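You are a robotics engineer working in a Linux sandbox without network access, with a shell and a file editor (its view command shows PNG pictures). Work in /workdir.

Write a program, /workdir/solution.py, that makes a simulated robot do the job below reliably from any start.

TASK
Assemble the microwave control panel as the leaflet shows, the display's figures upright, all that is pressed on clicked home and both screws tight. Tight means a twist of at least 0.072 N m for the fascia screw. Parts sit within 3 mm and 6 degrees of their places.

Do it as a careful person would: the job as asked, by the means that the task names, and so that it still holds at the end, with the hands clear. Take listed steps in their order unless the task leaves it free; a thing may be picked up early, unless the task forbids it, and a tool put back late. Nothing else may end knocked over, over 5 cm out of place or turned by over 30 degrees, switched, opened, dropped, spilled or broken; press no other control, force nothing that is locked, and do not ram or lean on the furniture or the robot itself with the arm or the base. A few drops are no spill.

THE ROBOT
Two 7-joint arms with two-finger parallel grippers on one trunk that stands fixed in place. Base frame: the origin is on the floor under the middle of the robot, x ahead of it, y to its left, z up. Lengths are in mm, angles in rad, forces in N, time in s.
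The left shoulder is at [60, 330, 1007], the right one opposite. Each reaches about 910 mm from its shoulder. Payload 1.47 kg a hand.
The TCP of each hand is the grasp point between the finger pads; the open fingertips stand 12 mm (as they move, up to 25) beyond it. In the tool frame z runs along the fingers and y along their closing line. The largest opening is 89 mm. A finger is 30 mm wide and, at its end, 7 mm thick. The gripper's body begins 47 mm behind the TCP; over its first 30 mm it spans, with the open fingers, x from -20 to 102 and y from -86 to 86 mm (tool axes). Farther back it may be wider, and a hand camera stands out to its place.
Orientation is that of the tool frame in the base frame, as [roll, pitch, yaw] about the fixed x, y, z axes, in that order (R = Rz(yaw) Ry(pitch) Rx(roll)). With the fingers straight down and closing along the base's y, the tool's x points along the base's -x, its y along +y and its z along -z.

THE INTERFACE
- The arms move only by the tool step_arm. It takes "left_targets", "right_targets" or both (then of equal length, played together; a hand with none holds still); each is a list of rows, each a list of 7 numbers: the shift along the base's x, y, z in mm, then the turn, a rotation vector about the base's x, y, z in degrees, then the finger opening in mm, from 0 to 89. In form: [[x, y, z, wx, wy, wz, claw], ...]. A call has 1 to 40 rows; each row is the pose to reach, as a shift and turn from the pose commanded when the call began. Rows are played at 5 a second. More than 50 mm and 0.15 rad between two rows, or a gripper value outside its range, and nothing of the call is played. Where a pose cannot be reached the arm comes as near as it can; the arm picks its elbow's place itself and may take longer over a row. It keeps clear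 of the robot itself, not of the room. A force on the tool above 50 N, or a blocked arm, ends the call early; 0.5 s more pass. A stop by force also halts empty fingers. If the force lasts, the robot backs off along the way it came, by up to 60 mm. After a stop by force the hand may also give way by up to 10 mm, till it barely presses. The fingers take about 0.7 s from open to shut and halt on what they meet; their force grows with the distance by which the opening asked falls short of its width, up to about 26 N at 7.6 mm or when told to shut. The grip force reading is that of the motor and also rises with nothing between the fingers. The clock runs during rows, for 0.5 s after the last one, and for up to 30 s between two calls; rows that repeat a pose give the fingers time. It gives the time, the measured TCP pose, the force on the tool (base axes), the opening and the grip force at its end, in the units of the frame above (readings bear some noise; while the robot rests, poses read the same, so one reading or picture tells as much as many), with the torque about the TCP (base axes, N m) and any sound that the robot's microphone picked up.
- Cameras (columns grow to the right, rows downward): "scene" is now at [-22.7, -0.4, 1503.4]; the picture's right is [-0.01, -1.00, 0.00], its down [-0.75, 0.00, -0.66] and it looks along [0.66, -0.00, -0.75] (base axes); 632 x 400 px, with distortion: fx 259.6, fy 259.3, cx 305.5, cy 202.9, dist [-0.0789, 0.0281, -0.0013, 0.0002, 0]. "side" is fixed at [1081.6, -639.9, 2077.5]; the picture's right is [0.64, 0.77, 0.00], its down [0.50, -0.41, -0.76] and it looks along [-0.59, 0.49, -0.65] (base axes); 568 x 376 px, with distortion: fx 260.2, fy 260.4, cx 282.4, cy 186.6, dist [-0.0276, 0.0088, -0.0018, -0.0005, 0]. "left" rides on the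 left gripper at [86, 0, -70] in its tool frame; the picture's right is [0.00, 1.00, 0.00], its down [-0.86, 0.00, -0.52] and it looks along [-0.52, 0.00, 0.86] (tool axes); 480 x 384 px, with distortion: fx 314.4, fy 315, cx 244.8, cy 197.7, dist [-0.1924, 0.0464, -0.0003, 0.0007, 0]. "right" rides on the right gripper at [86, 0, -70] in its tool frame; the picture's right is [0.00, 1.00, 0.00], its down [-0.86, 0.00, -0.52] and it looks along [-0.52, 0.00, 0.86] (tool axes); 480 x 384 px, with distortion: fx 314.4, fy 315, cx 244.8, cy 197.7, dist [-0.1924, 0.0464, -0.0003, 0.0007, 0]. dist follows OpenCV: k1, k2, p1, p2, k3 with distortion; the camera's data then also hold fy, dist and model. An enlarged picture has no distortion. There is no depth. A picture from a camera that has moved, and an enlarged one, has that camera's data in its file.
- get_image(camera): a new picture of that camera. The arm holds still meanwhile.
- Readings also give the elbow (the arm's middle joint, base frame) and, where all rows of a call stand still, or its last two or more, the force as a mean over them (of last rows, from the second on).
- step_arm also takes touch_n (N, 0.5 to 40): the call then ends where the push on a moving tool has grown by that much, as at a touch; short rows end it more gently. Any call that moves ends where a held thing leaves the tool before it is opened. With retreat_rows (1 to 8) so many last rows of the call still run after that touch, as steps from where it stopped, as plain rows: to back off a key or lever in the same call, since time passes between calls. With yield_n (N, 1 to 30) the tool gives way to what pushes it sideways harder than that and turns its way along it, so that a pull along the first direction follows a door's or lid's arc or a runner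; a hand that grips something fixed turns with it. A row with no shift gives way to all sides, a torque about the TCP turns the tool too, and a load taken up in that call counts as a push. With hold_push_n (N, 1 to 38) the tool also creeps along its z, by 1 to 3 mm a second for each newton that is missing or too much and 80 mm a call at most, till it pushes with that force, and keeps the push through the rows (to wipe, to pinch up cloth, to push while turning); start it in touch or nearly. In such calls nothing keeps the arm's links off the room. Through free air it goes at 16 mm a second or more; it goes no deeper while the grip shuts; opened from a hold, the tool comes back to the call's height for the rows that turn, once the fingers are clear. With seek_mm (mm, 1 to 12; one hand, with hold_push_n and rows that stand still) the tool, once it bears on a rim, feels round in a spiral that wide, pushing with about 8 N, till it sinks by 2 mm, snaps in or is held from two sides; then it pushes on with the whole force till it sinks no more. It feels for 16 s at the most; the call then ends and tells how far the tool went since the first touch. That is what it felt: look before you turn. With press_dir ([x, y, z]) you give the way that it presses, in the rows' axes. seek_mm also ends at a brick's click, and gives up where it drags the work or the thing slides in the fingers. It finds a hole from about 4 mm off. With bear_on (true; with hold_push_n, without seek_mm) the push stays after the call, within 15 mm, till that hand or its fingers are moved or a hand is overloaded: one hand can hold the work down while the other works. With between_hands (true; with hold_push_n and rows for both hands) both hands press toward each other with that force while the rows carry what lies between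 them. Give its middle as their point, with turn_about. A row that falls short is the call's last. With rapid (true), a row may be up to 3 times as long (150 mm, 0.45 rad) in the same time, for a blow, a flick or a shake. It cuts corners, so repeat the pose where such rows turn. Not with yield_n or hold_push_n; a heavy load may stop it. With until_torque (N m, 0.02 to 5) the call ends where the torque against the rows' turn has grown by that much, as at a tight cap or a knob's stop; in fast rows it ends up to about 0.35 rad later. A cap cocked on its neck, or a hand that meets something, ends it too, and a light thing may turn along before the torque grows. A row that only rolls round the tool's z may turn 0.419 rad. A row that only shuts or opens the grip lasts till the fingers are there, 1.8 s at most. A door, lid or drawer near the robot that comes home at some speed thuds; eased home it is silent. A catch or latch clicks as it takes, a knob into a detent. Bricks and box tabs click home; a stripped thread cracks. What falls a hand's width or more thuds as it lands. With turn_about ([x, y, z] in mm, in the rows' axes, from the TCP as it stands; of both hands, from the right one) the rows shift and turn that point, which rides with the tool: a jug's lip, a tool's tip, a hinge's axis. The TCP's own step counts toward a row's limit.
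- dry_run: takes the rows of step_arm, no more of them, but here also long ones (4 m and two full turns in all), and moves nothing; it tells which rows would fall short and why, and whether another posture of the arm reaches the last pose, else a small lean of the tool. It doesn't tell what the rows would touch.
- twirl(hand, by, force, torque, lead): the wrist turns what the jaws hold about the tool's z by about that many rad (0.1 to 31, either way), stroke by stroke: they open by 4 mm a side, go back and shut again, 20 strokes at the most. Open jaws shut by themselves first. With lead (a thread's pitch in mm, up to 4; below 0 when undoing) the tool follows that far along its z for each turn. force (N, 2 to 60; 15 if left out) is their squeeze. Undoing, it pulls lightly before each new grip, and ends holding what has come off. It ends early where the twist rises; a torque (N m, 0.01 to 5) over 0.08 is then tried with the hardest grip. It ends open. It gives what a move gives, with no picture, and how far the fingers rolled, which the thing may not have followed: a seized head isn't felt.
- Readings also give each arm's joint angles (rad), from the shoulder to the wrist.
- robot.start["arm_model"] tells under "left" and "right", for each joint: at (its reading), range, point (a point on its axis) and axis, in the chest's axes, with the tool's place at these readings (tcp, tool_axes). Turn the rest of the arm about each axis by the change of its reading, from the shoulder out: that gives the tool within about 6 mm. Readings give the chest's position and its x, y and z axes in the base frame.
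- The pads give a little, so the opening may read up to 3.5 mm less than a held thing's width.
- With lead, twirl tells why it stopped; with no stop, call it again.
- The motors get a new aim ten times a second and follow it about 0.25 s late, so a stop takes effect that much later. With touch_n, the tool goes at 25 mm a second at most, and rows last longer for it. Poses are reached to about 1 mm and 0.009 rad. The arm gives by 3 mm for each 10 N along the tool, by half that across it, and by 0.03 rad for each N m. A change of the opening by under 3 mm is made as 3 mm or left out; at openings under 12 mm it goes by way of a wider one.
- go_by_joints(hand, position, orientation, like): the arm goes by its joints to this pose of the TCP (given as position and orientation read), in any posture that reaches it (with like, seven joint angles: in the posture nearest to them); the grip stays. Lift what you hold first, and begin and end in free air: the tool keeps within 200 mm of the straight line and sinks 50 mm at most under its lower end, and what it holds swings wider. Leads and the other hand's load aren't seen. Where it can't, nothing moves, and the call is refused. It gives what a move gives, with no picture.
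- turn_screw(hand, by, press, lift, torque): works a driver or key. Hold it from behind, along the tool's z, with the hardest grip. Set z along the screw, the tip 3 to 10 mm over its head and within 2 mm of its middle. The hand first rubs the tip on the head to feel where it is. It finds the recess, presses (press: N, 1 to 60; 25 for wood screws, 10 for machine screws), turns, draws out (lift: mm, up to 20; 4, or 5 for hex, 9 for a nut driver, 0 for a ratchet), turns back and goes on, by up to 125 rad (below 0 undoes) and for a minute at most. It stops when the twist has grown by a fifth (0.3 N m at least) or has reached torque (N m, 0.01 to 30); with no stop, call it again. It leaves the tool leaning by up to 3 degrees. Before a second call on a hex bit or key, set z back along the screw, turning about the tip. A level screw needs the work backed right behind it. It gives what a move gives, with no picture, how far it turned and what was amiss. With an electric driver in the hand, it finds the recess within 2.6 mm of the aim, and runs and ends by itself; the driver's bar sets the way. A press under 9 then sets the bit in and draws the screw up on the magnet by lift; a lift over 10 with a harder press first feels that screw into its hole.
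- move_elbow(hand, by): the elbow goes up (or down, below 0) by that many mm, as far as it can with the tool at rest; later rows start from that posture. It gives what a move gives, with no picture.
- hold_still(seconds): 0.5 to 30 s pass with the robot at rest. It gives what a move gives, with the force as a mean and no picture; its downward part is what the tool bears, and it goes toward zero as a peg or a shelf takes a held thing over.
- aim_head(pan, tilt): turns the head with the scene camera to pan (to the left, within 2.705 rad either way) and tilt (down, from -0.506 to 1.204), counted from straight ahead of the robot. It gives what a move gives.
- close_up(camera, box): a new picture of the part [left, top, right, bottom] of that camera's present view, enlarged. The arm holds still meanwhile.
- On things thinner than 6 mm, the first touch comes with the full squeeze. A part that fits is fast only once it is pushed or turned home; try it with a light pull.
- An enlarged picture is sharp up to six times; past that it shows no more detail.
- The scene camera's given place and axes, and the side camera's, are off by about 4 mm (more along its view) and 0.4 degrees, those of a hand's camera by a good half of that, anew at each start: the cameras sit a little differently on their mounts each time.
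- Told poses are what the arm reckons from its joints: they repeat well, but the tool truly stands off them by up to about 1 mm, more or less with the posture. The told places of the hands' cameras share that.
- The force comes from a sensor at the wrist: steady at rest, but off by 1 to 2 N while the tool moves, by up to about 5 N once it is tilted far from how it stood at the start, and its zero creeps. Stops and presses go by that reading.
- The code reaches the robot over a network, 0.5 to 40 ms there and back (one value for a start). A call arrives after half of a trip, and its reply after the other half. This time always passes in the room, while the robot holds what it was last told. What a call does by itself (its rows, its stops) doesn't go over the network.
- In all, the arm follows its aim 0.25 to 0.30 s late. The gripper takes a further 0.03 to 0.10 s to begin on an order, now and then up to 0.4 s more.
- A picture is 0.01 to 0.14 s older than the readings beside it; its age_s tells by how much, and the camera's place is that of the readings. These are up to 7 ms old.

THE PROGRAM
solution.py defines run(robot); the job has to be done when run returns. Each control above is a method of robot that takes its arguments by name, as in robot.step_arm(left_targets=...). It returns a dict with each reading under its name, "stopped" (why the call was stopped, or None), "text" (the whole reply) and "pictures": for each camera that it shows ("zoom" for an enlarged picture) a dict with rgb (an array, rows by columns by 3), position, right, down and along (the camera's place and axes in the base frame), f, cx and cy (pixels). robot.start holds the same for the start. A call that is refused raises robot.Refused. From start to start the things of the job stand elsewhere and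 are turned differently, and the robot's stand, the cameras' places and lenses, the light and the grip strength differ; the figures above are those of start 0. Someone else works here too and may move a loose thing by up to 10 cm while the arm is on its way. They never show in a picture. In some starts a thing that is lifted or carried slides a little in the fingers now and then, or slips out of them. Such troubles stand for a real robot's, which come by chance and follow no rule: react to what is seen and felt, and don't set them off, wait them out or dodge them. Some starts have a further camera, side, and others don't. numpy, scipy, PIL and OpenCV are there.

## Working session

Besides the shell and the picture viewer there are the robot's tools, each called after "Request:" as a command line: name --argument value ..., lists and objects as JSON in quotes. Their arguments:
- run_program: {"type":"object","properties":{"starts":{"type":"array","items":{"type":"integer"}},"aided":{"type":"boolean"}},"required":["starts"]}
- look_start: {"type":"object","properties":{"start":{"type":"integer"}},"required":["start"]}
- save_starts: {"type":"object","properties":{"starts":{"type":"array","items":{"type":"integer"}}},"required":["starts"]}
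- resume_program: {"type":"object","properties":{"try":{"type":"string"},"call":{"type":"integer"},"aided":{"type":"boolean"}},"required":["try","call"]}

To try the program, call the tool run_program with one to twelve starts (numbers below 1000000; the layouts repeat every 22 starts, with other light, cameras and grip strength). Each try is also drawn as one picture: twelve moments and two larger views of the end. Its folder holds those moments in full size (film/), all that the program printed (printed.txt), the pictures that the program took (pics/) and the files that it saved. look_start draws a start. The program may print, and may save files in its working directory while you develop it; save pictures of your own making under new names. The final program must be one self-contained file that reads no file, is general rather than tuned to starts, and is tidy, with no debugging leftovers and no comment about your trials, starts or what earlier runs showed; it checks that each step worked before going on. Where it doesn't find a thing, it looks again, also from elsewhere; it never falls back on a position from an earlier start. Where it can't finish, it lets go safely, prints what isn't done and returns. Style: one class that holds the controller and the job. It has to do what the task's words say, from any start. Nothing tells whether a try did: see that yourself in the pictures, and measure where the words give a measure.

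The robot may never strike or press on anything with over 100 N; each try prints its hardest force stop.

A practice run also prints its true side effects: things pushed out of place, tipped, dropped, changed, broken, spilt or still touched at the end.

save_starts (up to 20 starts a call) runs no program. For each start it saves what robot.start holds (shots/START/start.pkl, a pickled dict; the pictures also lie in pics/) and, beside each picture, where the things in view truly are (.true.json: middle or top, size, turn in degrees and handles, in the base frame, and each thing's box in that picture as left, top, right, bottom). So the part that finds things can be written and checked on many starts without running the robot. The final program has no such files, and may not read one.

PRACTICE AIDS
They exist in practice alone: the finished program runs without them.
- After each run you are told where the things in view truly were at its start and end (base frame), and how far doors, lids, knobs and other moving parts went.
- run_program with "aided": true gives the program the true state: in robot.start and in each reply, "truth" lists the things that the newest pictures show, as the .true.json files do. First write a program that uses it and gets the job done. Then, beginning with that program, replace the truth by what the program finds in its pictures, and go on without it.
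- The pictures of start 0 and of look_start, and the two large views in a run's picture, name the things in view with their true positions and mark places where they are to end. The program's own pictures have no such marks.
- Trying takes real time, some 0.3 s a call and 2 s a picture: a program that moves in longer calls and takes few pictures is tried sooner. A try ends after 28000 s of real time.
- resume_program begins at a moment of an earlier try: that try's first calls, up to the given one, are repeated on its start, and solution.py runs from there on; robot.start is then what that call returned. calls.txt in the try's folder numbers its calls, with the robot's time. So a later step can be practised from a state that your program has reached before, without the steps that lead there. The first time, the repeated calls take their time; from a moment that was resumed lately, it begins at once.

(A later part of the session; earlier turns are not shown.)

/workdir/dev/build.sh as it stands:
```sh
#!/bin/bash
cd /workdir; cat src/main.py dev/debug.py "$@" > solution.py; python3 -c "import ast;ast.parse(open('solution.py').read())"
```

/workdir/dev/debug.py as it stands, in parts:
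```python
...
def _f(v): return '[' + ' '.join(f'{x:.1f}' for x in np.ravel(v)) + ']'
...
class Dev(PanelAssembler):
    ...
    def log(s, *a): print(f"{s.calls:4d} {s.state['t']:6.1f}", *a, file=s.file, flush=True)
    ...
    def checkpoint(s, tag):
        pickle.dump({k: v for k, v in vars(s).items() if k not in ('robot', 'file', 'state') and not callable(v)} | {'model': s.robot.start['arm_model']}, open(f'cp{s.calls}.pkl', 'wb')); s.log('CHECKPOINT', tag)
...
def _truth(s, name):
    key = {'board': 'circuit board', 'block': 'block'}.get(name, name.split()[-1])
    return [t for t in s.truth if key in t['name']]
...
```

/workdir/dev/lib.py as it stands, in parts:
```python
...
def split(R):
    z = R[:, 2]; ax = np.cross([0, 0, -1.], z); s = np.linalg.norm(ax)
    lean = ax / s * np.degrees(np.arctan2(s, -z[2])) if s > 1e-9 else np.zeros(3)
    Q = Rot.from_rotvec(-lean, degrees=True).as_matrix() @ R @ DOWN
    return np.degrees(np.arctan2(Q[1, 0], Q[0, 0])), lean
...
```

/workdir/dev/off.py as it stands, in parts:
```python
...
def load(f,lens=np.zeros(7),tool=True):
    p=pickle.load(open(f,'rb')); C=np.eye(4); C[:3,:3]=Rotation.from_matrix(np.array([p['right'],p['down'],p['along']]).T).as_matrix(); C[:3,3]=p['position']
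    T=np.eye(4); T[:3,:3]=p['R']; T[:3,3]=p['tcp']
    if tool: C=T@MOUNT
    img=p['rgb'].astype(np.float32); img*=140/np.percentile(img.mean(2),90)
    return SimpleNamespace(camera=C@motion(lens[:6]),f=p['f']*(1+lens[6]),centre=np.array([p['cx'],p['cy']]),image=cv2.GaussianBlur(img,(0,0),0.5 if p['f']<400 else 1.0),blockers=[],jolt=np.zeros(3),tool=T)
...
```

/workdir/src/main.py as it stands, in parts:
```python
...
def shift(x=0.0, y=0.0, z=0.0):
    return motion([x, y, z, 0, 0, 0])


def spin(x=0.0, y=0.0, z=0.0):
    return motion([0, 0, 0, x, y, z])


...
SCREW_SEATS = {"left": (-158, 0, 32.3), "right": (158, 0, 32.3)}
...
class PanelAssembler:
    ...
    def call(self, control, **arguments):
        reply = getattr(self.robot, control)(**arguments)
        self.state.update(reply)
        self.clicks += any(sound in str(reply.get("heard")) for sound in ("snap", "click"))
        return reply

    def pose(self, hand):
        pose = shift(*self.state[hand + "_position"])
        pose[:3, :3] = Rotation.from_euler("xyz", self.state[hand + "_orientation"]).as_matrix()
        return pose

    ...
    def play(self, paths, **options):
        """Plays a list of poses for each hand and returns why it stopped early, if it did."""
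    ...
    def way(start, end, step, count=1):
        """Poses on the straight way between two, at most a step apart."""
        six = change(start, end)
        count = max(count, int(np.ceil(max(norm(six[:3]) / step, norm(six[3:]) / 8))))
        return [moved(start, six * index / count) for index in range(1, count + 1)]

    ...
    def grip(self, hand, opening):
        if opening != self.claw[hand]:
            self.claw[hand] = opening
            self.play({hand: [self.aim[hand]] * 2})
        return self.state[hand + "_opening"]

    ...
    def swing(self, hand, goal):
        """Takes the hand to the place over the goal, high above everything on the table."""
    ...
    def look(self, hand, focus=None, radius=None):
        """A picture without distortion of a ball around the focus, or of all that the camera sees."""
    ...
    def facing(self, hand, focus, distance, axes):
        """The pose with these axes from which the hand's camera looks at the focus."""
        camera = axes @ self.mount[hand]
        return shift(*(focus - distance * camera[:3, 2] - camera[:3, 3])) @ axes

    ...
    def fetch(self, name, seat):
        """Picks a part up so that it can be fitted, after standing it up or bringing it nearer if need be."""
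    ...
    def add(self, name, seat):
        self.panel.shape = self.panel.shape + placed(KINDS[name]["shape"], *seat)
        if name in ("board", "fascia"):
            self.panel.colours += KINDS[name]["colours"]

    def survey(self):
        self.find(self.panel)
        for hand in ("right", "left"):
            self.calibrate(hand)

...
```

Request:
run_program --starts '[67,76,98]' --aided true

```text
start 67: the program ran to its end; ended at 1074 s after 691 calls; force stops 0; side effects: none; picture: runs/062_start67/film.png
truly, at the start (base frame, mm): panel housing middle [643.0, 70.0, 759.0], turned -85.0 degrees; panel circuit board middle [740.0, 50.0, 768.0], turned -90.0 degrees; panel fascia middle [822.0, 78.0, 755.0], turned -94.0 degrees; display module middle [610.0, 300.0, 751.0], turned -63.0 degrees; plug-in relay middle [678.0, 282.0, 748.0], turned -82.0 degrees; plug-in relay middle [628.0, 366.0, 748.0], turned -71.0 degrees; buzzer middle [603.0, 447.0, 747.0], turned -50.0 degrees; blue panel button middle [741.0, -251.0, 746.0], turned -63.0 degrees; yellow panel button middle [564.0, -164.0, 746.0], turned -86.0 degrees; white panel button middle [602.0, -272.0, 746.0], turned -88.0 degrees; red panel button middle [707.0, -153.0, 746.0], turned -95.0 degrees; green panel button middle [719.0, -193.0, 746.0], turned -88.0 degrees; panel knob middle [719.0, 332.0, 748.0], turned -116.0 degrees; panel knob middle [774.0, 387.0, 748.0], turned -104.0 degrees; fascia screw middle [777.0, -156.0, 757.0], turned -98.0 degrees; fascia screw middle [772.0, -192.0, 757.0], turned -98.0 degrees
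truly, at the end (base frame, mm): panel housing middle [642.0, 70.0, 759.0], turned -85.0 degrees; panel circuit board middle [642.0, 71.0, 774.0], turned -85.0 degrees; panel fascia middle [643.0, 71.0, 767.0], turned -85.0 degrees; display module middle [636.0, 140.0, 770.0], turned -85.0 degrees; plug-in relay middle [659.0, 4.0, 767.0], turned -85.0 degrees; plug-in relay middle [656.0, 42.0, 767.0], turned -85.0 degrees; buzzer middle [664.0, -31.0, 765.0], turned -39.0 degrees; blue panel button middle [629.0, 83.0, 789.0], turned -28.0 degrees; yellow panel button middle [631.0, 57.0, 789.0], turned -110.0 degrees; white panel button middle [634.0, 32.0, 789.0], turned -7.0 degrees; red panel button middle [636.0, 6.0, 789.0], turned -29.0 degrees; green panel button middle [638.0, -20.0, 789.0], turned -23.0 degrees; panel knob middle [630.0, 196.0, 792.0], turned -112.0 degrees; panel knob middle [654.0, -55.0, 792.0], turned -144.0 degrees; fascia screw middle [657.0, -87.0, 777.0], turned -115.0 degrees; purple screwdriver middle [615.0, -378.0, 755.0], turned 14.0 degrees
The panel is assembled.

start 76: the program ran to its end; ended at 1066 s after 689 calls; force stops 0; side effects: none; picture: runs/062_start76/film.png
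truly, at the start (base frame, mm): panel housing middle [624.0, 23.0, 759.0], turned -81.0 degrees; panel circuit board middle [739.0, 65.0, 768.0], turned -88.0 degrees; panel fascia middle [817.0, 26.0, 755.0], turned -88.0 degrees; display module middle [643.0, 341.0, 751.0], turned -80.0 degrees; plug-in relay middle [588.0, 310.0, 748.0], turned -68.0 degrees; plug-in relay middle [715.0, 359.0, 748.0], turned -61.0 degrees; buzzer middle [614.0, 408.0, 747.0], turned -99.0 degrees; blue panel button middle [667.0, -275.0, 746.0], turned -79.0 degrees; yellow panel button middle [534.0, -180.0, 746.0], turned -81.0 degrees; white panel button middle [569.0, -203.0, 746.0], turned -79.0 degrees; red panel button middle [653.0, -216.0, 746.0], turned -108.0 degrees; green panel button middle [524.0, -251.0, 746.0], turned -67.0 degrees; panel knob middle [837.0, 251.0, 748.0], turned -60.0 degrees; panel knob middle [774.0, 307.0, 748.0], turned -128.0 degrees; fascia screw middle [736.0, -188.0, 757.0], turned -69.0 degrees; fascia screw middle [750.0, -221.0, 757.0], turned -69.0 degrees
truly, at the end (base frame, mm): panel housing middle [624.0, 23.0, 759.0], turned -81.0 degrees; panel circuit board middle [623.0, 23.0, 774.0], turned -81.0 degrees; panel fascia middle [624.0, 23.0, 767.0], turned -81.0 degrees; display module middle [613.0, 93.0, 769.0], turned -81.0 degrees; plug-in relay middle [639.0, -5.0, 767.0], turned -81.0 degrees; plug-in relay middle [645.0, -42.0, 767.0], turned -81.0 degrees; buzzer middle [651.0, -77.0, 765.0], turned -94.0 degrees; blue panel button middle [609.0, 35.0, 789.0], turned -40.0 degrees; yellow panel button middle [613.0, 10.0, 789.0], turned -102.0 degrees; white panel button middle [617.0, -16.0, 789.0], turned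 -10.0 degrees; red panel button middle [621.0, -42.0, 789.0], turned -39.0 degrees; green panel button middle [625.0, -67.0, 789.0], turned 2.0 degrees; panel knob middle [643.0, -101.0, 792.0], turned -95.0 degrees; panel knob middle [604.0, 148.0, 792.0], turned -163.0 degrees; fascia screw middle [599.0, 180.0, 777.0], turned -64.0 degrees; fascia screw middle [648.0, -133.0, 777.0], turned -81.0 degrees
The panel is assembled.

start 98: the program ran to its end; ended at 1051 s after 691 calls; force stops 0; side effects: none; picture: runs/062_start98/film.png
truly, at the start (base frame, mm): panel housing middle [624.0, 23.0, 759.0], turned -81.0 degrees; panel circuit board middle [739.0, 65.0, 768.0], turned -88.0 degrees; panel fascia middle [817.0, 25.0, 755.0], turned -88.0 degrees; display module middle [644.0, 341.0, 751.0], turned -80.0 degrees; plug-in relay middle [588.0, 310.0, 748.0], turned -68.0 degrees; plug-in relay middle [715.0, 359.0, 748.0], turned -61.0 degrees; buzzer middle [614.0, 408.0, 747.0], turned -99.0 degrees; blue panel button middle [667.0, -275.0, 746.0], turned -79.0 degrees; yellow panel button middle [534.0, -180.0, 746.0], turned -81.0 degrees; white panel button middle [569.0, -203.0, 746.0], turned -79.0 degrees; red panel button middle [653.0, -217.0, 746.0], turned -108.0 degrees; green panel button middle [524.0, -251.0, 746.0], turned -67.0 degrees; panel knob middle [837.0, 250.0, 748.0], turned -60.0 degrees; panel knob middle [774.0, 307.0, 748.0], turned -128.0 degrees; fascia screw middle [736.0, -188.0, 757.0], turned -69.0 degrees; fascia screw middle [750.0, -222.0, 757.0], turned -69.0 degrees
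truly, at the end (base frame, mm): panel housing middle [625.0, 25.0, 759.0], turned -81.0 degrees; panel circuit board middle [625.0, 25.0, 774.0], turned -81.0 degrees; panel fascia middle [624.0, 25.0, 767.0], turned -81.0 degrees; display module middle [613.0, 94.0, 770.0], turned -81.0 degrees; plug-in relay middle [640.0, -3.0, 767.0], turned -81.0 degrees; plug-in relay middle [646.0, -40.0, 767.0], turned -81.0 degrees; buzzer middle [653.0, -75.0, 765.0], turned -91.0 degrees; blue panel button middle [611.0, 37.0, 789.0], turned -40.0 degrees; yellow panel button middle [615.0, 11.0, 789.0], turned -101.0 degrees; white panel button middle [619.0, -14.0, 789.0], turned -10.0 degrees; red panel button middle [623.0, -40.0, 789.0], turned -39.0 degrees; green panel button middle [627.0, -66.0, 789.0], turned 3.0 degrees; panel knob middle [645.0, -99.0, 792.0], turned -96.0 degrees; panel knob middle [605.0, 149.0, 792.0], turned -163.0 degrees; fascia screw middle [650.0, -131.0, 777.0], turned -81.0 degrees; fascia screw middle [600.0, 181.0, 777.0], turned -66.0 degrees
The panel is assembled.
```

View /workdir/runs/062_start67/film.png

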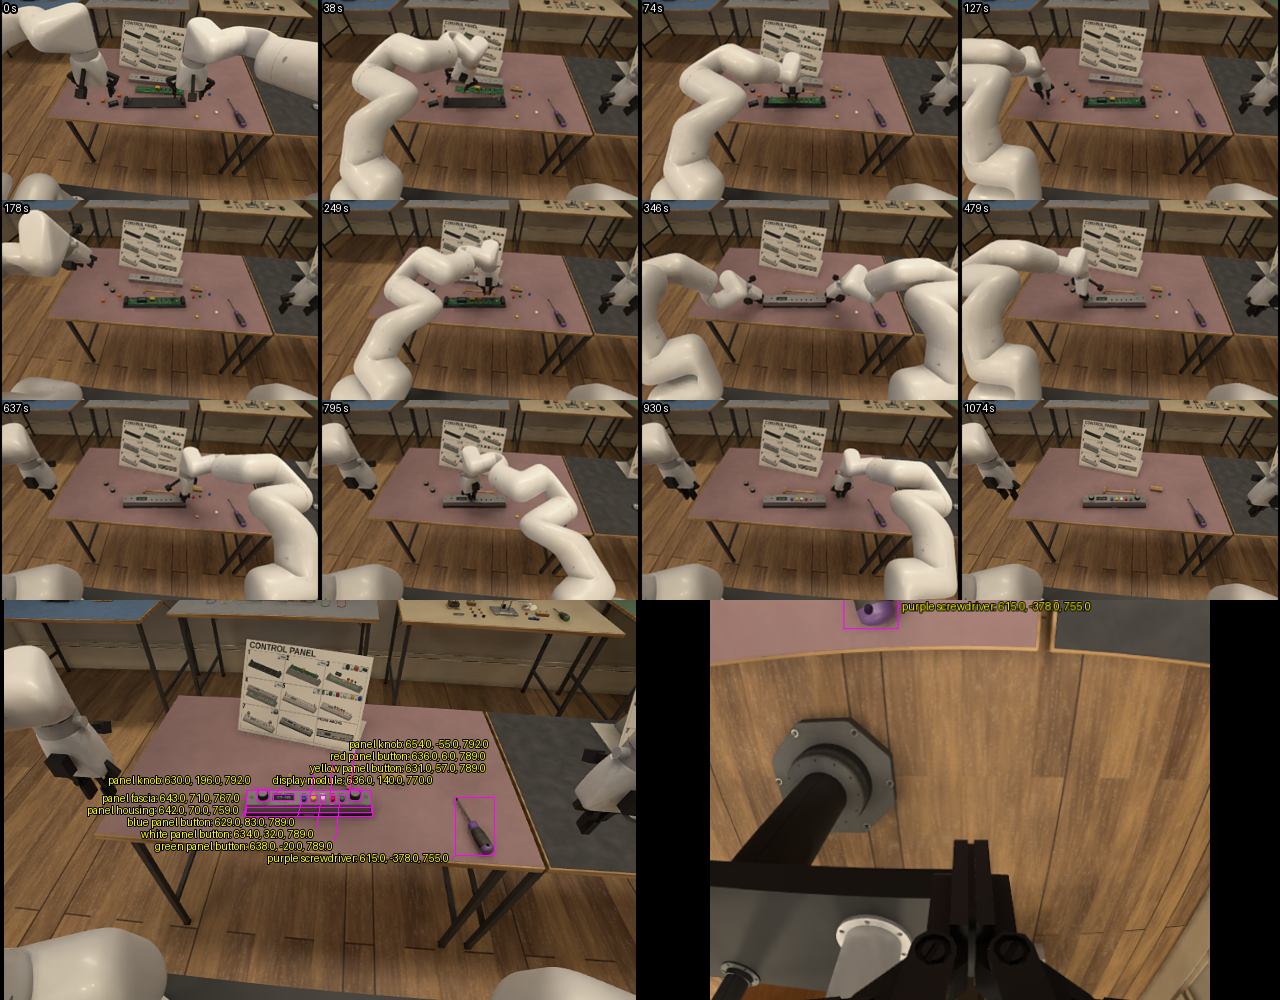

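```bash
cd /workdir; for s in 67 76 98; do grep -h "FAIL\|left the tool\|inspect_small .* lie\|  tip" runs/062_start$s/log.txt | cut -c1-150; echo; done; python3 - <<'E'
import glob,json,collections
c=collections.defaultdict(set)
for f in glob.glob('shots/*/**/*.true.json',recursive=True):
    d=json.load(open(f)); d=d if isinstance(d,list) else d.get('things',d)
    for t in d: c[t['name']].add(int(f.split('/')[1].replace('start','')))
for k,v in c.items(): print(k,len(v),sorted(v)[:12])
E
```

```text
panel housing 11 [0, 1, 2, 3, 4, 5, 6, 7, 8, 9, 10]
panel circuit board 11 [0, 1, 2, 3, 4, 5, 6, 7, 8, 9, 10]
panel fascia 11 [0, 1, 2, 3, 4, 5, 6, 7, 8, 9, 10]
display module 11 [0, 1, 2, 3, 4, 5, 6, 7, 8, 9, 10]
plug-in relay 11 [0, 1, 2, 3, 4, 5, 6, 7, 8, 9, 10]
buzzer 11 [0, 1, 2, 3, 4, 5, 6, 7, 8, 9, 10]
blue panel button 11 [0, 1, 2, 3, 4, 5, 6, 7, 8, 9, 10]
yellow panel button 11 [0, 1, 2, 3, 4, 5, 6, 7, 8, 9, 10]
white panel button 11 [0, 1, 2, 3, 4, 5, 6, 7, 8, 9, 10]
red panel button 11 [0, 1, 2, 3, 4, 5, 6, 7, 8, 9, 10]
green panel button 11 [0, 1, 2, 3, 4, 5, 6, 7, 8, 9, 10]
panel knob 11 [0, 1, 2, 3, 4, 5, 6, 7, 8, 9, 10]
fascia screw 10 [0, 1, 2, 3, 4, 5, 7, 8, 9, 10]
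purple screwdriver 1 [1]
```

```bash
cd /workdir; dev/sm.sh runs/062_start67 runs/062_start76 runs/062_start98 | grep "tighten" | cut -c1-200; grep -h " turn " runs/062_start76/log.txt | cut -c1-260 | head -5; ls dev; ls start0 start0/pics
```

```text
 310 tighten left screw: l.89 l.89 l.89 t0.1 .085!@-76 .085!@-76 .1275@-80 .1275@-82 .1275@-84
 390 tighten right screw: l.75 l.76 l.76 t0.4 .085!@-106 .085!@-106 .1275@-110 .1275@-113 .1275@-116
 309 tighten left screw: l.70 l.71 l.69 t-0.0 .085!@-60 .085!@-60 .1275!@-63 .1275!@-64 .1275!@-64
 389 tighten right screw: l.63 l.63 l.64 t-0.2 .085!@-74 .085!@-74 .1275@-78 .1275@-79 .1275@-81
 299 tighten left screw: l.89 l.89 l.89 t-0.6 .085!@-60 .085!@-60 .1275@-63 .1275@-65 .1275!@-67
 379 tighten right screw: l.69 l.70 l.70 t-0.2 .085!@-75 .085!@-75 .1275@-79 .1275@-80 .1275@-82
 380  554.0       turn 0.085 True [-2.9 -0.3 3.2] [598.0 180.0 777.0]@-60.0 tilt 0 z [768.0, 786.0] stopped in row 10 (left hand): the torque grew by the amount asked; the commanded pose is now the measured one
 382  556.6       turn 0.085 True [-3.4 0.0 3.8] [598.0 180.0 777.0]@-60.0 tilt 0 z [768.0, 786.0] stopped in row 11 (left hand): the torque grew by the amount asked; the commanded pose is now the measured one
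 384  569.8       turn 0.1275 True [-2.8 0.2 3.6] [598.0 180.0 777.0]@-63.0 tilt 0 z [768.0, 786.0] stopped in row 37 (left hand): the torque grew by the amount asked; the commanded pose is now the measured one
 386  578.2       turn 0.1275 True [-4.4 0.2 5.0] [599.0 180.0 777.0]@-64.0 tilt 0 z [768.0, 786.0] stopped in row 25 (left hand): the torque grew by the amount asked; the commanded pose is now the measured one
 388  589.6       turn 0.1275 True [-3.6 0.0 4.3] [599.0 180.0 777.0]@-64.0 tilt 0 z [768.0, 786.0] stopped in row 32 (left hand): the torque grew by the amount asked; the commanded pose is now the measured one
b.sh
build.sh
bundle.py
debug.py
dims.py
e1.py
e10.py
e11.py
e12.py
e13.py
e14.py
e15.py
e16.py
e17.py
e18.py
e19.py
e2.py
e20.py
e21.py
e22.py
e3.py
e4.py
e5.py
e6.py
e7.py
e8.py
e9.py
lib.py
meas.py
mm.py
mont.py
off.py
sm.sh
vis.py
start0:
pics

start0/pics:
000_left.json
000_left.png
000_right.json
000_right.png
000_scene.json
000_scene.png
000_side.json
000_side.png
```

```bash
cd /workdir; python3 -c "
import cv2,numpy as np,glob
o=[]
for n in range(9):
    f=glob.glob(f'shots/*{n}/pics/*scene.png'); f=[x for x in f if x.split('/')[1].replace('start','')==str(n)][0]
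    im=cv2.imread(f)[50:280,100:560]; o.append(im)
cv2.imwrite('/tmp/m.png',np.vstack([np.hstack(o[i:i+3]) for i in (0,3,6)]))"
```

```text
(no output)
```

View /tmp/m.png

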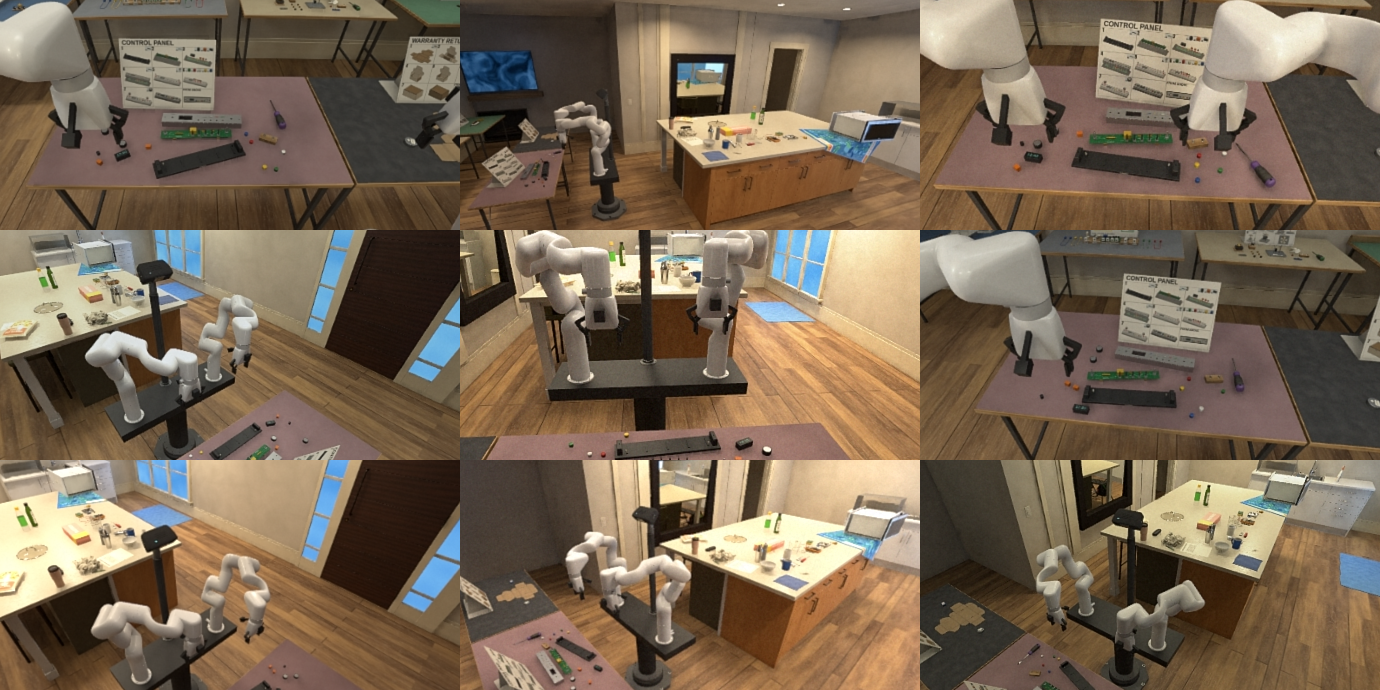

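```bash
cd /workdir; ls pics | head -20; ls runs | head -8; ls runs/001*/ runs/001*/pics | head -40
```

```text
001_start0
003_start0
004_start0
005_start0
005_start2
006_start2
007_start2
008_start2
runs/001_start0/:
calls.txt
film
film.png
pics
printed.txt
solution.py
z0.png
z1.png
z2.png
z3.png
z4.png
z5.png
z6.png
z7.png

runs/001_start0/pics:
000_left.json
000_left.png
000_right.json
000_right.png
000_scene.json
000_scene.png
000_side.json
000_side.png
001_zoom.json
001_zoom.png
002_zoom.json
002_zoom.png
003_zoom.json
003_zoom.png
004_zoom.json
004_zoom.png
005_zoom.json
005_zoom.png
006_zoom.json
006_zoom.png
007_zoom.json
007_zoom.png
008_zoom.json
```

```bash
cd /workdir; python3 -c "
import cv2,numpy as np,glob
ims=[cv2.imread(f'runs/001_start0/z{i}.png') for i in range(8)]
print([i.shape for i in ims])
ims=[cv2.resize(i,(350,260),interpolation=cv2.INTER_AREA) for i in ims]
cv2.imwrite('/tmp/m.png',np.vstack([np.hstack(ims[:4]),np.hstack(ims[4:])]))"
```

```text
[(396, 632, 3), (396, 632, 3), (396, 632, 3), (396, 632, 3), (396, 632, 3), (396, 632, 3), (396, 632, 3), (396, 632, 3)]
```

View /tmp/m.png

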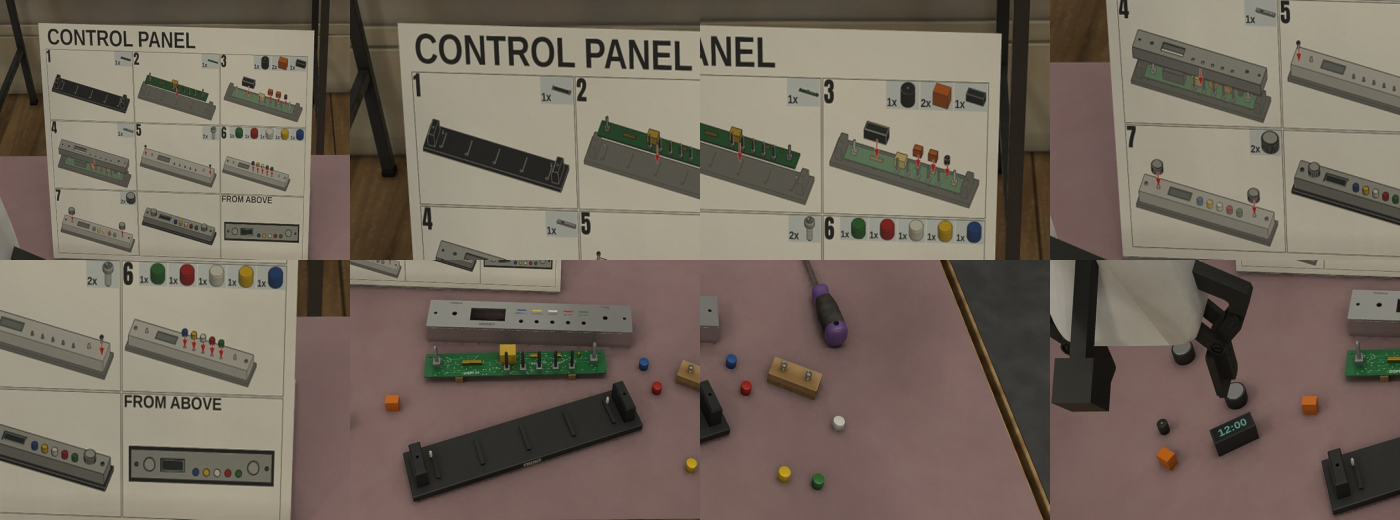

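```bash
cd /workdir; grep -l "turn_screw" dev/*.py src/*.py runs/*/solution.py | head; grep -l "until_torque" runs/*/solution.py | head -3; ls src; for f in $(grep -l "until_torque" runs/0[0-4]*/solution.py | head -8); do d=$(dirname $f); echo "== $d"; grep -h "turn \|twirl" $d/log.txt $d/printed.txt 2>/dev/null | cut -c1-150 | tail -4; done | head -50
```

```text
runs/023_start2/solution.py
runs/024_start2/solution.py
runs/047_start3/solution.py
main.py
main_v1.py
main_v2.py
main_v3.py
main_v4.py
main_v5.py
main_v6.py
== runs/023_start2
== runs/024_start2
== runs/047_start3
    r = s.call('twirl', hand=hand, by=3, force=60, torque=0.2); print('twirl60', r.get('stopped'), r.get('fingers rolled'), yaw())
    if control == 'twirl': h = k['hand']; s.look(h, carry(s.pose(h), (0, 0, 25)), 14); s.log('      twirl', round(k['by'], 1), k['lead'], r.get('finge
== runs/048_start3
== runs/049_start3
```

```bash
cd /workdir; for d in runs/02[2-9]_* runs/04[5-9]_* runs/05[0-1]_*; do echo "== $d $(wc -l < $d/printed.txt)"; done | tr '\n' ';'; echo; cut -c1-170 runs/023_start2/printed.txt | tail -22; echo; cut -c1-170 runs/024_start2/printed.txt | tail -22; echo;  cut -c1-170 runs/048_start3/printed.txt | tail -16; cut -c1-170 runs/049_start3/printed.txt | tail -16
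```

```text
== runs/022_start2 16;== runs/023_start2 18;== runs/024_start2 27;== runs/025_start0 0;== runs/025_start2 0;== runs/025_start23 0;== runs/025_start47 0;== runs/025_start70 0;== runs/025_start93 0;== runs/026_start2 18;== runs/027_start22 0;== runs/027_start23 0;== runs/027_start25 0;== runs/027_start26 0;== runs/027_start27 0;== runs/027_start28 0;== runs/027_start29 0;== runs/027_start30 0;== runs/028_start2 25;== runs/029_start2 17;== runs/045_start3 1;== runs/046_start3 15;== runs/047_start3 34;== runs/048_start3 14;== runs/049_start3 8;== runs/050_start3 5;== runs/051_start3 0;
open 3 0.02 (45, False, -0.01)
open 3 0.04 (45, False, 0.0)
open 3 0.06 (45, False, 0.0)
open 15 0.02 (16, True, 0.01)
open 15 0.04 (45, False, -0.01)
open 15 0.06 (45, False, -0.01)
shut 8.7 3 0.04 (2, True, -0.01) [-117.0] [ 580.9 -124.7  808.4] ['taken']
shut 8.7 3 0.06 (1, True, -0.02) [-117.0] [ 580.9 -124.7  808.3] ['taken']
shut 8.7 3 0.08 (45, False, 0.02) [-118.0] [ 581.  -124.5  808.3] ['taken']
shut 8.7 3 0.1 (45, False, 0.04) [-119.0] [ 580.6 -124.6  808.3] ['taken']
shut 8.7 3 0.13 (45, False, 0.04) [-120.0] [ 580.8 -124.8  808.3] ['taken']
shut 8.7 3 0.17 (45, False, 0.0) [-121.0] [ 580.8 -124.3  808.4] ['taken']
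shut 8.7 15 0.04 (0, True, 0.0) [-121.0] [ 580.7 -124.3  808.5] ['taken']
shut 8.7 15 0.06 (1, True, 0.0) [-121.0] [ 580.6 -124.3  808.3] ['taken']
shut 8.7 15 0.08 (4, True, -0.01) [-121.0] [ 580.6 -124.5  808.3] ['taken']
shut 8.7 15 0.1 (4, True, 0.01) [-120.0] [ 580.7 -124.4  808.2] ['taken']
shut 8.7 15 0.13 (45, False, 0.01) [-120.0] [ 580.8 -124.3  808.2] ['taken']
shut 8.7 15 0.17 (45, False, -0.01) [-120.0] [ 580.2 -124.2  808.2] ['taken']

shut 8 0.12 (49, False, 0.01) [-121.0] []
shut 24 0.09 (39, True, -0.02) [-119.0] []
shut 24 0.11 (94, False, 0.04) [-120.0] []
shut 24 0.13 (94, False, 0.04) [-121.0] []
shut 24 0.15 (94, False, 0.03) [-122.0] []
shut -3 0.03 (-1, True, 0.04) [-122.0] []
shut -3 0.04 (-1, True, 0.03) [-122.0] []
shut -3 0.05 (-6, True, 0.0) [-121.0] []
shut -3 0.06 (-6, True, 0.03) [-121.0] []
shut -3 0.07 (-7, True, 0.03) [-121.0] []
shut -3 0.08 (-10, True, 0.01) [-120.0] []
shut -8 0 (-25, False, -0.06) [-109.0] []
shut -8 0 (-25, False, 0.0) [-84.0] []
shut -8 0 (-25, False, -0.01) [-58.0] []
shut 3 0.02 (14, True, 0.0) [-72.0] []
shut 3 0.02 (19, True, -0.01) [-92.0] []
shut 3 0.03 (2, True, 0.0) [-93.0] []
shut 3 0.04 (6, True, -0.01) [-99.0] []
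shut 3 0.05 (2, True, 0.0) [-101.0] []
shut 3 0.06 (6, True, -0.03) [-106.0] []
shut 3 0.07 (10, True, -0.02) [-109.0] []
shut 3 0.08 (11, True, -0.02) [-109.0] []

[610.0 209.0 777.0]@-38.0 
touch [-0.4 0.3 3.4 0.1 0.1 59.9]
20 [-4.4 0.3 22.9] [0.04, 0.06, -0.02]
   0.06 STOP 11.1 [-0.4 -0.2 0.8] [0.06, -0.04, -0.01] [610.0 209.0 777.0]@-48.0  None
   0.09 - 15.2 [-0.8 -0.6 2.0] [0.05, -0.07, -0.01] [610.0 209.0 777.0]@-48.0  None
   0.12 - 14.4 [-0.4 -0.5 2.4] [0.07, -0.06, 0.0] [610.0 209.0 777.0]@-48.0  None
30 [-5.4 0.5 33.3] [0.07, 0.11, 0.0]
   0.06 STOP 2.4 [-0.7 -0.2 2.7] [0.03, -0.05, 0.0] [610.0 209.0 777.0]@-50.0  None
   0.09 - 15.0 [0.1 -0.3 2.3] [0.02, -0.05, 0.0] [610.0 209.0 777.0]@-50.0  None
   0.12 - 14.9 [-1.2 -1.0 3.0] [0.03, -0.02, 0.0] [610.0 209.0 777.0]@-50.0  None
37 [-6.7 1.2 41.2] [0.13, 0.18, 0.01]
   0.06 STOP 1.9 [-2.7 -0.8 4.5] [0.05, 0.01, 0.0] [610.0 209.0 777.0]@-52.0  None
   0.09 - 14.9 [-0.6 -0.8 2.3] [0.03, -0.07, 0.0] [610.0 209.0 777.0]@-52.0  None
   0.12 - 15.0 [0.7 -1.1 2.0] [-0.01, -0.06, 0.01] [610.0 209.0 777.0]@-52.0  None
[610.0 209.0 777.0]@-38.0 
touch [-0.4 0.3 3.4 0.1 0.1 59.9]
20 0.08 - 19.9 [-2.8 0.1 21.0] [0.04, 0.01, 0.03] [610.0 209.0 777.0]@-54.0  None
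30 0.08 STOP 13.2 [-1.5 -0.6 3.2] [0.05, 0.0, -0.02] [610.0 209.0 777.0]@-63.0  None
37 0.08 STOP 0.3 [-1.7 -1.2 2.9] [0.04, -0.03, 0.0] [610.0 209.0 777.0]@-63.0  None
37 0.1 STOP 3.4 [-2.9 -0.7 4.1] [0.04, 0.0, 0.01] [610.0 209.0 777.0]@-64.0  None
37 0.12 - 19.9 [-7.9 -0.2 42.0] [0.09, 0.23, 0.03] [610.0 209.0 777.0]@-66.0  None
37 0.14 - 20.0 [-7.7 -2.6 42.0] [0.11, 0.21, 0.06] [611.0 209.0 777.0]@-68.0  None
```

```bash
cd /workdir; cat > /tmp/e.py <<'E'
def run(robot):
    s = Dev(robot); s.survey()
    for i, hgt in enumerate((40, 70)):
        try:
            s.fetch('screw', SCREW_SEATS['right'])
            (hand, part), = s.held.items(); s.held.clear()
            path = s.way(s.aim[hand], shift(z=hgt) @ s.aim[hand], 20)
            s.play({hand: path[:-1]}); s.claw[hand] = 20; s.play({hand: path[-1:] * 8})
            s.call('hold_still', seconds=3)
            s.swing(hand, s.facing(hand, part.pose[:3, 3], 400, spin(y=-36) @ spin(x=180)))
            s.grip(hand, 89); s.call('get_image', camera=hand)
            v = s.look(hand, part.pose[:3, 3], 110); cv2.imwrite(f'd{i}.jpg', np.clip(v.image[:, :, ::-1] * 1.3, 0, 255))
            s.log('DROP', _f(part.pose[:3, 3]), [(t['centre'], t['yaw'], t.get('tilt'), t.get('foot_top_z')) for t in _truth(s, 'screw')])
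            s.checkpoint('drop')
        except (RuntimeError, robot.Refused) as e: s.log('ERR', e)
E
dev/build.sh /tmp/e.py
```

```text
(no output)
```

Request:
run_program --starts '[110,113,115,118]' --aided true

```text
start 110: the program ran to its end; ended at 98 s after 74 calls; force stops 0; side effects: none; picture: runs/063_start110/film.png
truly, at the start (base frame, mm): panel housing middle [608.0, 13.0, 759.0], turned -72.0 degrees; panel circuit board middle [741.0, 29.0, 768.0], turned -89.0 degrees; panel fascia middle [818.0, 6.0, 755.0], turned -93.0 degrees; display module middle [625.0, 312.0, 751.0], turned -60.0 degrees; plug-in relay middle [672.0, 218.0, 748.0], turned -90.0 degrees; plug-in relay middle [593.0, 395.0, 748.0], turned -120.0 degrees; buzzer middle [641.0, 413.0, 747.0], turned -75.0 degrees; blue panel button middle [744.0, -180.0, 746.0], turned -92.0 degrees; yellow panel button middle [567.0, -229.0, 746.0], turned -113.0 degrees; white panel button middle [641.0, -315.0, 746.0], turned -109.0 degrees; red panel button middle [698.0, -195.0, 746.0], turned -86.0 degrees; green panel button middle [557.0, -271.0, 746.0], turned -89.0 degrees; panel knob middle [688.0, 324.0, 748.0], turned -73.0 degrees; panel knob middle [762.0, 415.0, 748.0], turned -73.0 degrees; fascia screw middle [720.0, -250.0, 757.0], turned -116.0 degrees; fascia screw middle [705.0, -282.0, 757.0], turned -116.0 degrees
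truly, at the end (base frame, mm): panel housing middle [608.0, 13.0, 759.0], turned -72.0 degrees; panel circuit board middle [741.0, 29.0, 768.0], turned -89.0 degrees; panel fascia middle [818.0, 6.0, 755.0], turned -93.0 degrees; display module middle [625.0, 312.0, 751.0], turned -60.0 degrees; plug-in relay middle [672.0, 218.0, 748.0], turned -90.0 degrees; plug-in relay middle [593.0, 395.0, 748.0], turned -120.0 degrees; buzzer middle [641.0, 413.0, 747.0], turned -75.0 degrees; blue panel button middle [744.0, -180.0, 746.0], turned -92.0 degrees; yellow panel button middle [567.0, -229.0, 746.0], turned -113.0 degrees; white panel button middle [641.0, -315.0, 746.0], turned -109.0 degrees; red panel button middle [698.0, -195.0, 746.0], turned -86.0 degrees; green panel button middle [557.0, -271.0, 746.0], turned -89.0 degrees; panel knob middle [688.0, 324.0, 748.0], turned -73.0 degrees; panel knob middle [762.0, 415.0, 748.0], turned -73.0 degrees; fascia screw middle [726.0, -248.0, 759.0], turned -84.0 degrees; fascia screw middle [695.0, -311.0, 743.0], turned 173.0 degrees
[ WARN:0@73.456] global loadsave.cpp:1063 imwrite_ Unsupported depth image for selected encoder is fallbacked to CV_8U.

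start 113: the program ran to its end; ended at 99 s after 74 calls; force stops 0; side effects: none; picture: runs/063_start113/film.png
truly, at the start (base frame, mm): panel housing middle [611.0, 50.0, 759.0], turned -90.0 degrees; panel circuit board middle [749.0, 17.0, 768.0], turned -89.0 degrees; panel fascia middle [832.0, -16.0, 755.0], turned -86.0 degrees; display module middle [643.0, 307.0, 751.0], turned -116.0 degrees; plug-in relay middle [783.0, 197.0, 748.0], turned -71.0 degrees; plug-in relay middle [633.0, 391.0, 748.0], turned -59.0 degrees; buzzer middle [715.0, 407.0, 747.0], turned -118.0 degrees; blue panel button middle [575.0, -203.0, 746.0], turned -80.0 degrees; yellow panel button middle [542.0, -155.0, 746.0], turned -72.0 degrees; white panel button middle [525.0, -214.0, 746.0], turned -115.0 degrees; red panel button middle [693.0, -98.0, 746.0], turned -67.0 degrees; green panel button middle [559.0, -250.0, 746.0], turned -73.0 degrees; panel knob middle [730.0, 234.0, 748.0], turned -76.0 degrees; panel knob middle [858.0, 368.0, 748.0], turned -123.0 degrees; fascia screw middle [734.0, -177.0, 757.0], turned -82.0 degrees; fascia screw middle [738.0, -212.0, 757.0], turned -82.0 degrees
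truly, at the end (base frame, mm): panel housing middle [611.0, 50.0, 759.0], turned -90.0 degrees; panel circuit board middle [749.0, 17.0, 768.0], turned -89.0 degrees; panel fascia middle [832.0, -16.0, 755.0], turned -86.0 degrees; display module middle [643.0, 307.0, 751.0], turned -116.0 degrees; plug-in relay middle [783.0, 197.0, 748.0], turned -71.0 degrees; plug-in relay middle [633.0, 391.0, 748.0], turned -59.0 degrees; buzzer middle [715.0, 407.0, 747.0], turned -118.0 degrees; blue panel button middle [575.0, -203.0, 746.0], turned -80.0 degrees; yellow panel button middle [542.0, -155.0, 746.0], turned -72.0 degrees; white panel button middle [525.0, -214.0, 746.0], turned -115.0 degrees; red panel button middle [693.0, -98.0, 746.0], turned -67.0 degrees; green panel button middle [559.0, -250.0, 746.0], turned -73.0 degrees; panel knob middle [730.0, 234.0, 748.0], turned -76.0 degrees; panel knob middle [858.0, 368.0, 748.0], turned -123.0 degrees; fascia screw middle [733.0, -177.0, 757.0], turned -83.0 degrees; fascia screw middle [738.0, -213.0, 757.0], turned -117.0 degrees
[ WARN:0@71.520] global loadsave.cpp:1063 imwrite_ Unsupported depth image for selected encoder is fallbacked to CV_8U.

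start 115: the program ran to its end; ended at 98 s after 74 calls; force stops 0; side effects: none; picture: runs/063_start115/film.png
truly, at the start (base frame, mm): panel housing middle [614.0, 76.0, 759.0], turned -87.0 degrees; panel circuit board middle [725.0, 112.0, 768.0], turned -82.0 degrees; panel fascia middle [837.0, -8.0, 755.0], turned -98.0 degrees; display module middle [533.0, 242.0, 751.0], turned -95.0 degrees; plug-in relay middle [636.0, 287.0, 748.0], turned -105.0 degrees; plug-in relay middle [653.0, 326.0, 748.0], turned -110.0 degrees; buzzer middle [577.0, 407.0, 747.0], turned -82.0 degrees; blue panel button middle [557.0, -155.0, 746.0], turned -123.0 degrees; yellow panel button middle [684.0, -124.0, 746.0], turned -107.0 degrees; white panel button middle [591.0, -192.0, 746.0], turned -94.0 degrees; red panel button middle [741.0, -154.0, 746.0], turned -105.0 degrees; green panel button middle [688.0, -285.0, 746.0], turned -101.0 degrees; panel knob middle [879.0, 241.0, 748.0], turned -117.0 degrees; panel knob middle [808.0, 255.0, 748.0], turned -118.0 degrees
truly, at the end (base frame, mm): panel housing middle [614.0, 76.0, 759.0], turned -87.0 degrees; panel circuit board middle [725.0, 112.0, 768.0], turned -82.0 degrees; panel fascia middle [837.0, -8.0, 755.0], turned -98.0 degrees; display module middle [533.0, 242.0, 751.0], turned -95.0 degrees; plug-in relay middle [636.0, 287.0, 748.0], turned -105.0 degrees; blue panel button middle [557.0, -155.0, 746.0], turned -123.0 degrees; yellow panel button middle [684.0, -124.0, 746.0], turned -107.0 degrees; white panel button middle [591.0, -192.0, 746.0], turned -94.0 degrees; red panel button middle [741.0, -154.0, 746.0], turned -105.0 degrees; green panel button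 middle [688.0, -285.0, 746.0], turned -101.0 degrees; panel knob middle [879.0, 241.0, 748.0], turned -117.0 degrees; panel knob middle [808.0, 255.0, 748.0], turned -118.0 degrees; fascia screw middle [786.0, -217.0, 743.0], turned 127.0 degrees; fascia screw middle [752.0, -327.0, 743.0], turned -98.0 degrees; fascia screw block middle [750.0, -255.0, 748.0], turned -82.0 degrees; purple screwdriver middle [794.0, -352.0, 755.0], turned -1.0 degrees
[ WARN:0@71.390] global loadsave.cpp:1063 imwrite_ Unsupported depth image for selected encoder is fallbacked to CV_8U.

start 118: the program ran to its end; ended at 101 s after 74 calls; force stops 0; side effects: none; picture: runs/063_start118/film.png
truly, at the start (base frame, mm): panel housing middle [599.0, 63.0, 759.0], turned -103.0 degrees; panel circuit board middle [737.0, 35.0, 768.0], turned -88.0 degrees; panel fascia middle [815.0, 55.0, 755.0], turned -93.0 degrees; display module middle [559.0, 318.0, 751.0], turned -79.0 degrees; plug-in relay middle [746.0, 210.0, 748.0], turned -71.0 degrees; plug-in relay middle [606.0, 307.0, 748.0], turned -98.0 degrees; buzzer middle [783.0, 357.0, 747.0], turned -119.0 degrees; blue panel button middle [654.0, -145.0, 746.0], turned -129.0 degrees; yellow panel button middle [545.0, -166.0, 746.0], turned -122.0 degrees; white panel button middle [593.0, -280.0, 746.0], turned -91.0 degrees; red panel button middle [641.0, -216.0, 746.0], turned -86.0 degrees; green panel button middle [548.0, -206.0, 746.0], turned -112.0 degrees; panel knob middle [819.0, 289.0, 748.0], turned -97.0 degrees; panel knob middle [717.0, 330.0, 748.0], turned -83.0 degrees; fascia screw middle [708.0, -195.0, 757.0], turned -61.0 degrees; fascia screw middle [725.0, -227.0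, 757.0], turned -61.0 degrees
truly, at the end (base frame, mm): panel housing middle [599.0, 63.0, 759.0], turned -103.0 degrees; panel circuit board middle [737.0, 35.0, 768.0], turned -88.0 degrees; panel fascia middle [815.0, 55.0, 755.0], turned -93.0 degrees; display module middle [559.0, 318.0, 751.0], turned -79.0 degrees; plug-in relay middle [746.0, 210.0, 748.0], turned -71.0 degrees; plug-in relay middle [606.0, 307.0, 748.0], turned -98.0 degrees; buzzer middle [783.0, 357.0, 747.0], turned -119.0 degrees; blue panel button middle [654.0, -145.0, 746.0], turned -129.0 degrees; yellow panel button middle [545.0, -166.0, 746.0], turned -122.0 degrees; white panel button middle [593.0, -280.0, 746.0], turned -91.0 degrees; red panel button middle [641.0, -216.0, 746.0], turned -86.0 degrees; green panel button middle [548.0, -206.0, 746.0], turned -112.0 degrees; panel knob middle [819.0, 289.0, 748.0], turned -97.0 degrees; panel knob middle [717.0, 330.0, 748.0], turned -83.0 degrees; fascia screw middle [711.0, -189.0, 759.0], turned -28.0 degrees; fascia screw middle [725.0, -224.0, 759.0], turned -19.0 degrees
[ WARN:0@78.668] global loadsave.cpp:1063 imwrite_ Unsupported depth image for selected encoder is fallbacked to CV_8U.
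```

```bash
cd /workdir; grep -h "DROP\|ERR" runs/063_*/log.txt | cut -c1-220; python3 -c "
import cv2,numpy as np,glob
ims=[cv2.imread(f'runs/063_start{s}/d1.jpg') for s in (110,115,118)]
cv2.imwrite('/tmp/m.png',np.hstack(ims))"; ls runs/063_start110/*.pkl
```

```text
  55   74.6 DROP [720.1 -250.0 747.3] [([727.0, -248.0, 759.0], -83.0, 76, [751.0, 767.0]), ([705.0, -282.0, 757.0], -116.0, 0, [748.0, 766.0])]
  74   98.1 DROP [704.8 -282.5 747.8] [([726.0, -248.0, 759.0], -84.0, 76, [751.0, 767.0]), ([695.0, -311.0, 743.0], 173.0, 80, [736.0, 751.0])]
  55   75.0 DROP [734.1 -177.0 747.6] [([733.0, -177.0, 757.0], -83.0, 0, [748.0, 766.0]), ([738.0, -213.0, 757.0], -82.0, 0, [748.0, 766.0])]
  74   99.1 DROP [738.7 -212.8 747.5] [([733.0, -177.0, 757.0], -83.0, 0, [748.0, 766.0]), ([738.0, -213.0, 757.0], -117.0, 0, [748.0, 766.0])]
  55   72.8 DROP [747.5 -238.5 747.5] [([786.0, -217.0, 743.0], 127.0, 80, [736.0, 751.0]), ([752.0, -273.0, 757.0], -82.0, 0, [748.0, 766.0]), ([750.0, -255.0, 748.0], -82.0, 0, [740.0, 756.0]), ([794.0, -352.0, 755.0],
  74   97.6 DROP [752.5 -274.2 747.2] [([786.0, -217.0, 743.0], 127.0, 80, [736.0, 751.0]), ([752.0, -327.0, 743.0], -98.0, 80, [736.0, 751.0]), ([750.0, -255.0, 748.0], -82.0, 0, [740.0, 756.0]), ([794.0, -352.0, 755.0]
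  55   76.5 DROP [725.3 -227.6 748.1] [([708.0, -195.0, 757.0], -62.0, 0, [748.0, 766.0]), ([725.0, -224.0, 759.0], -19.0, 80, [752.0, 767.0])]
  74  101.2 DROP [708.2 -196.0 747.9] [([711.0, -189.0, 759.0], -28.0, 77, [752.0, 767.0]), ([725.0, -224.0, 759.0], -19.0, 80, [752.0, 767.0])]
runs/063_start110/cp55.pkl
runs/063_start110/cp74.pkl
```

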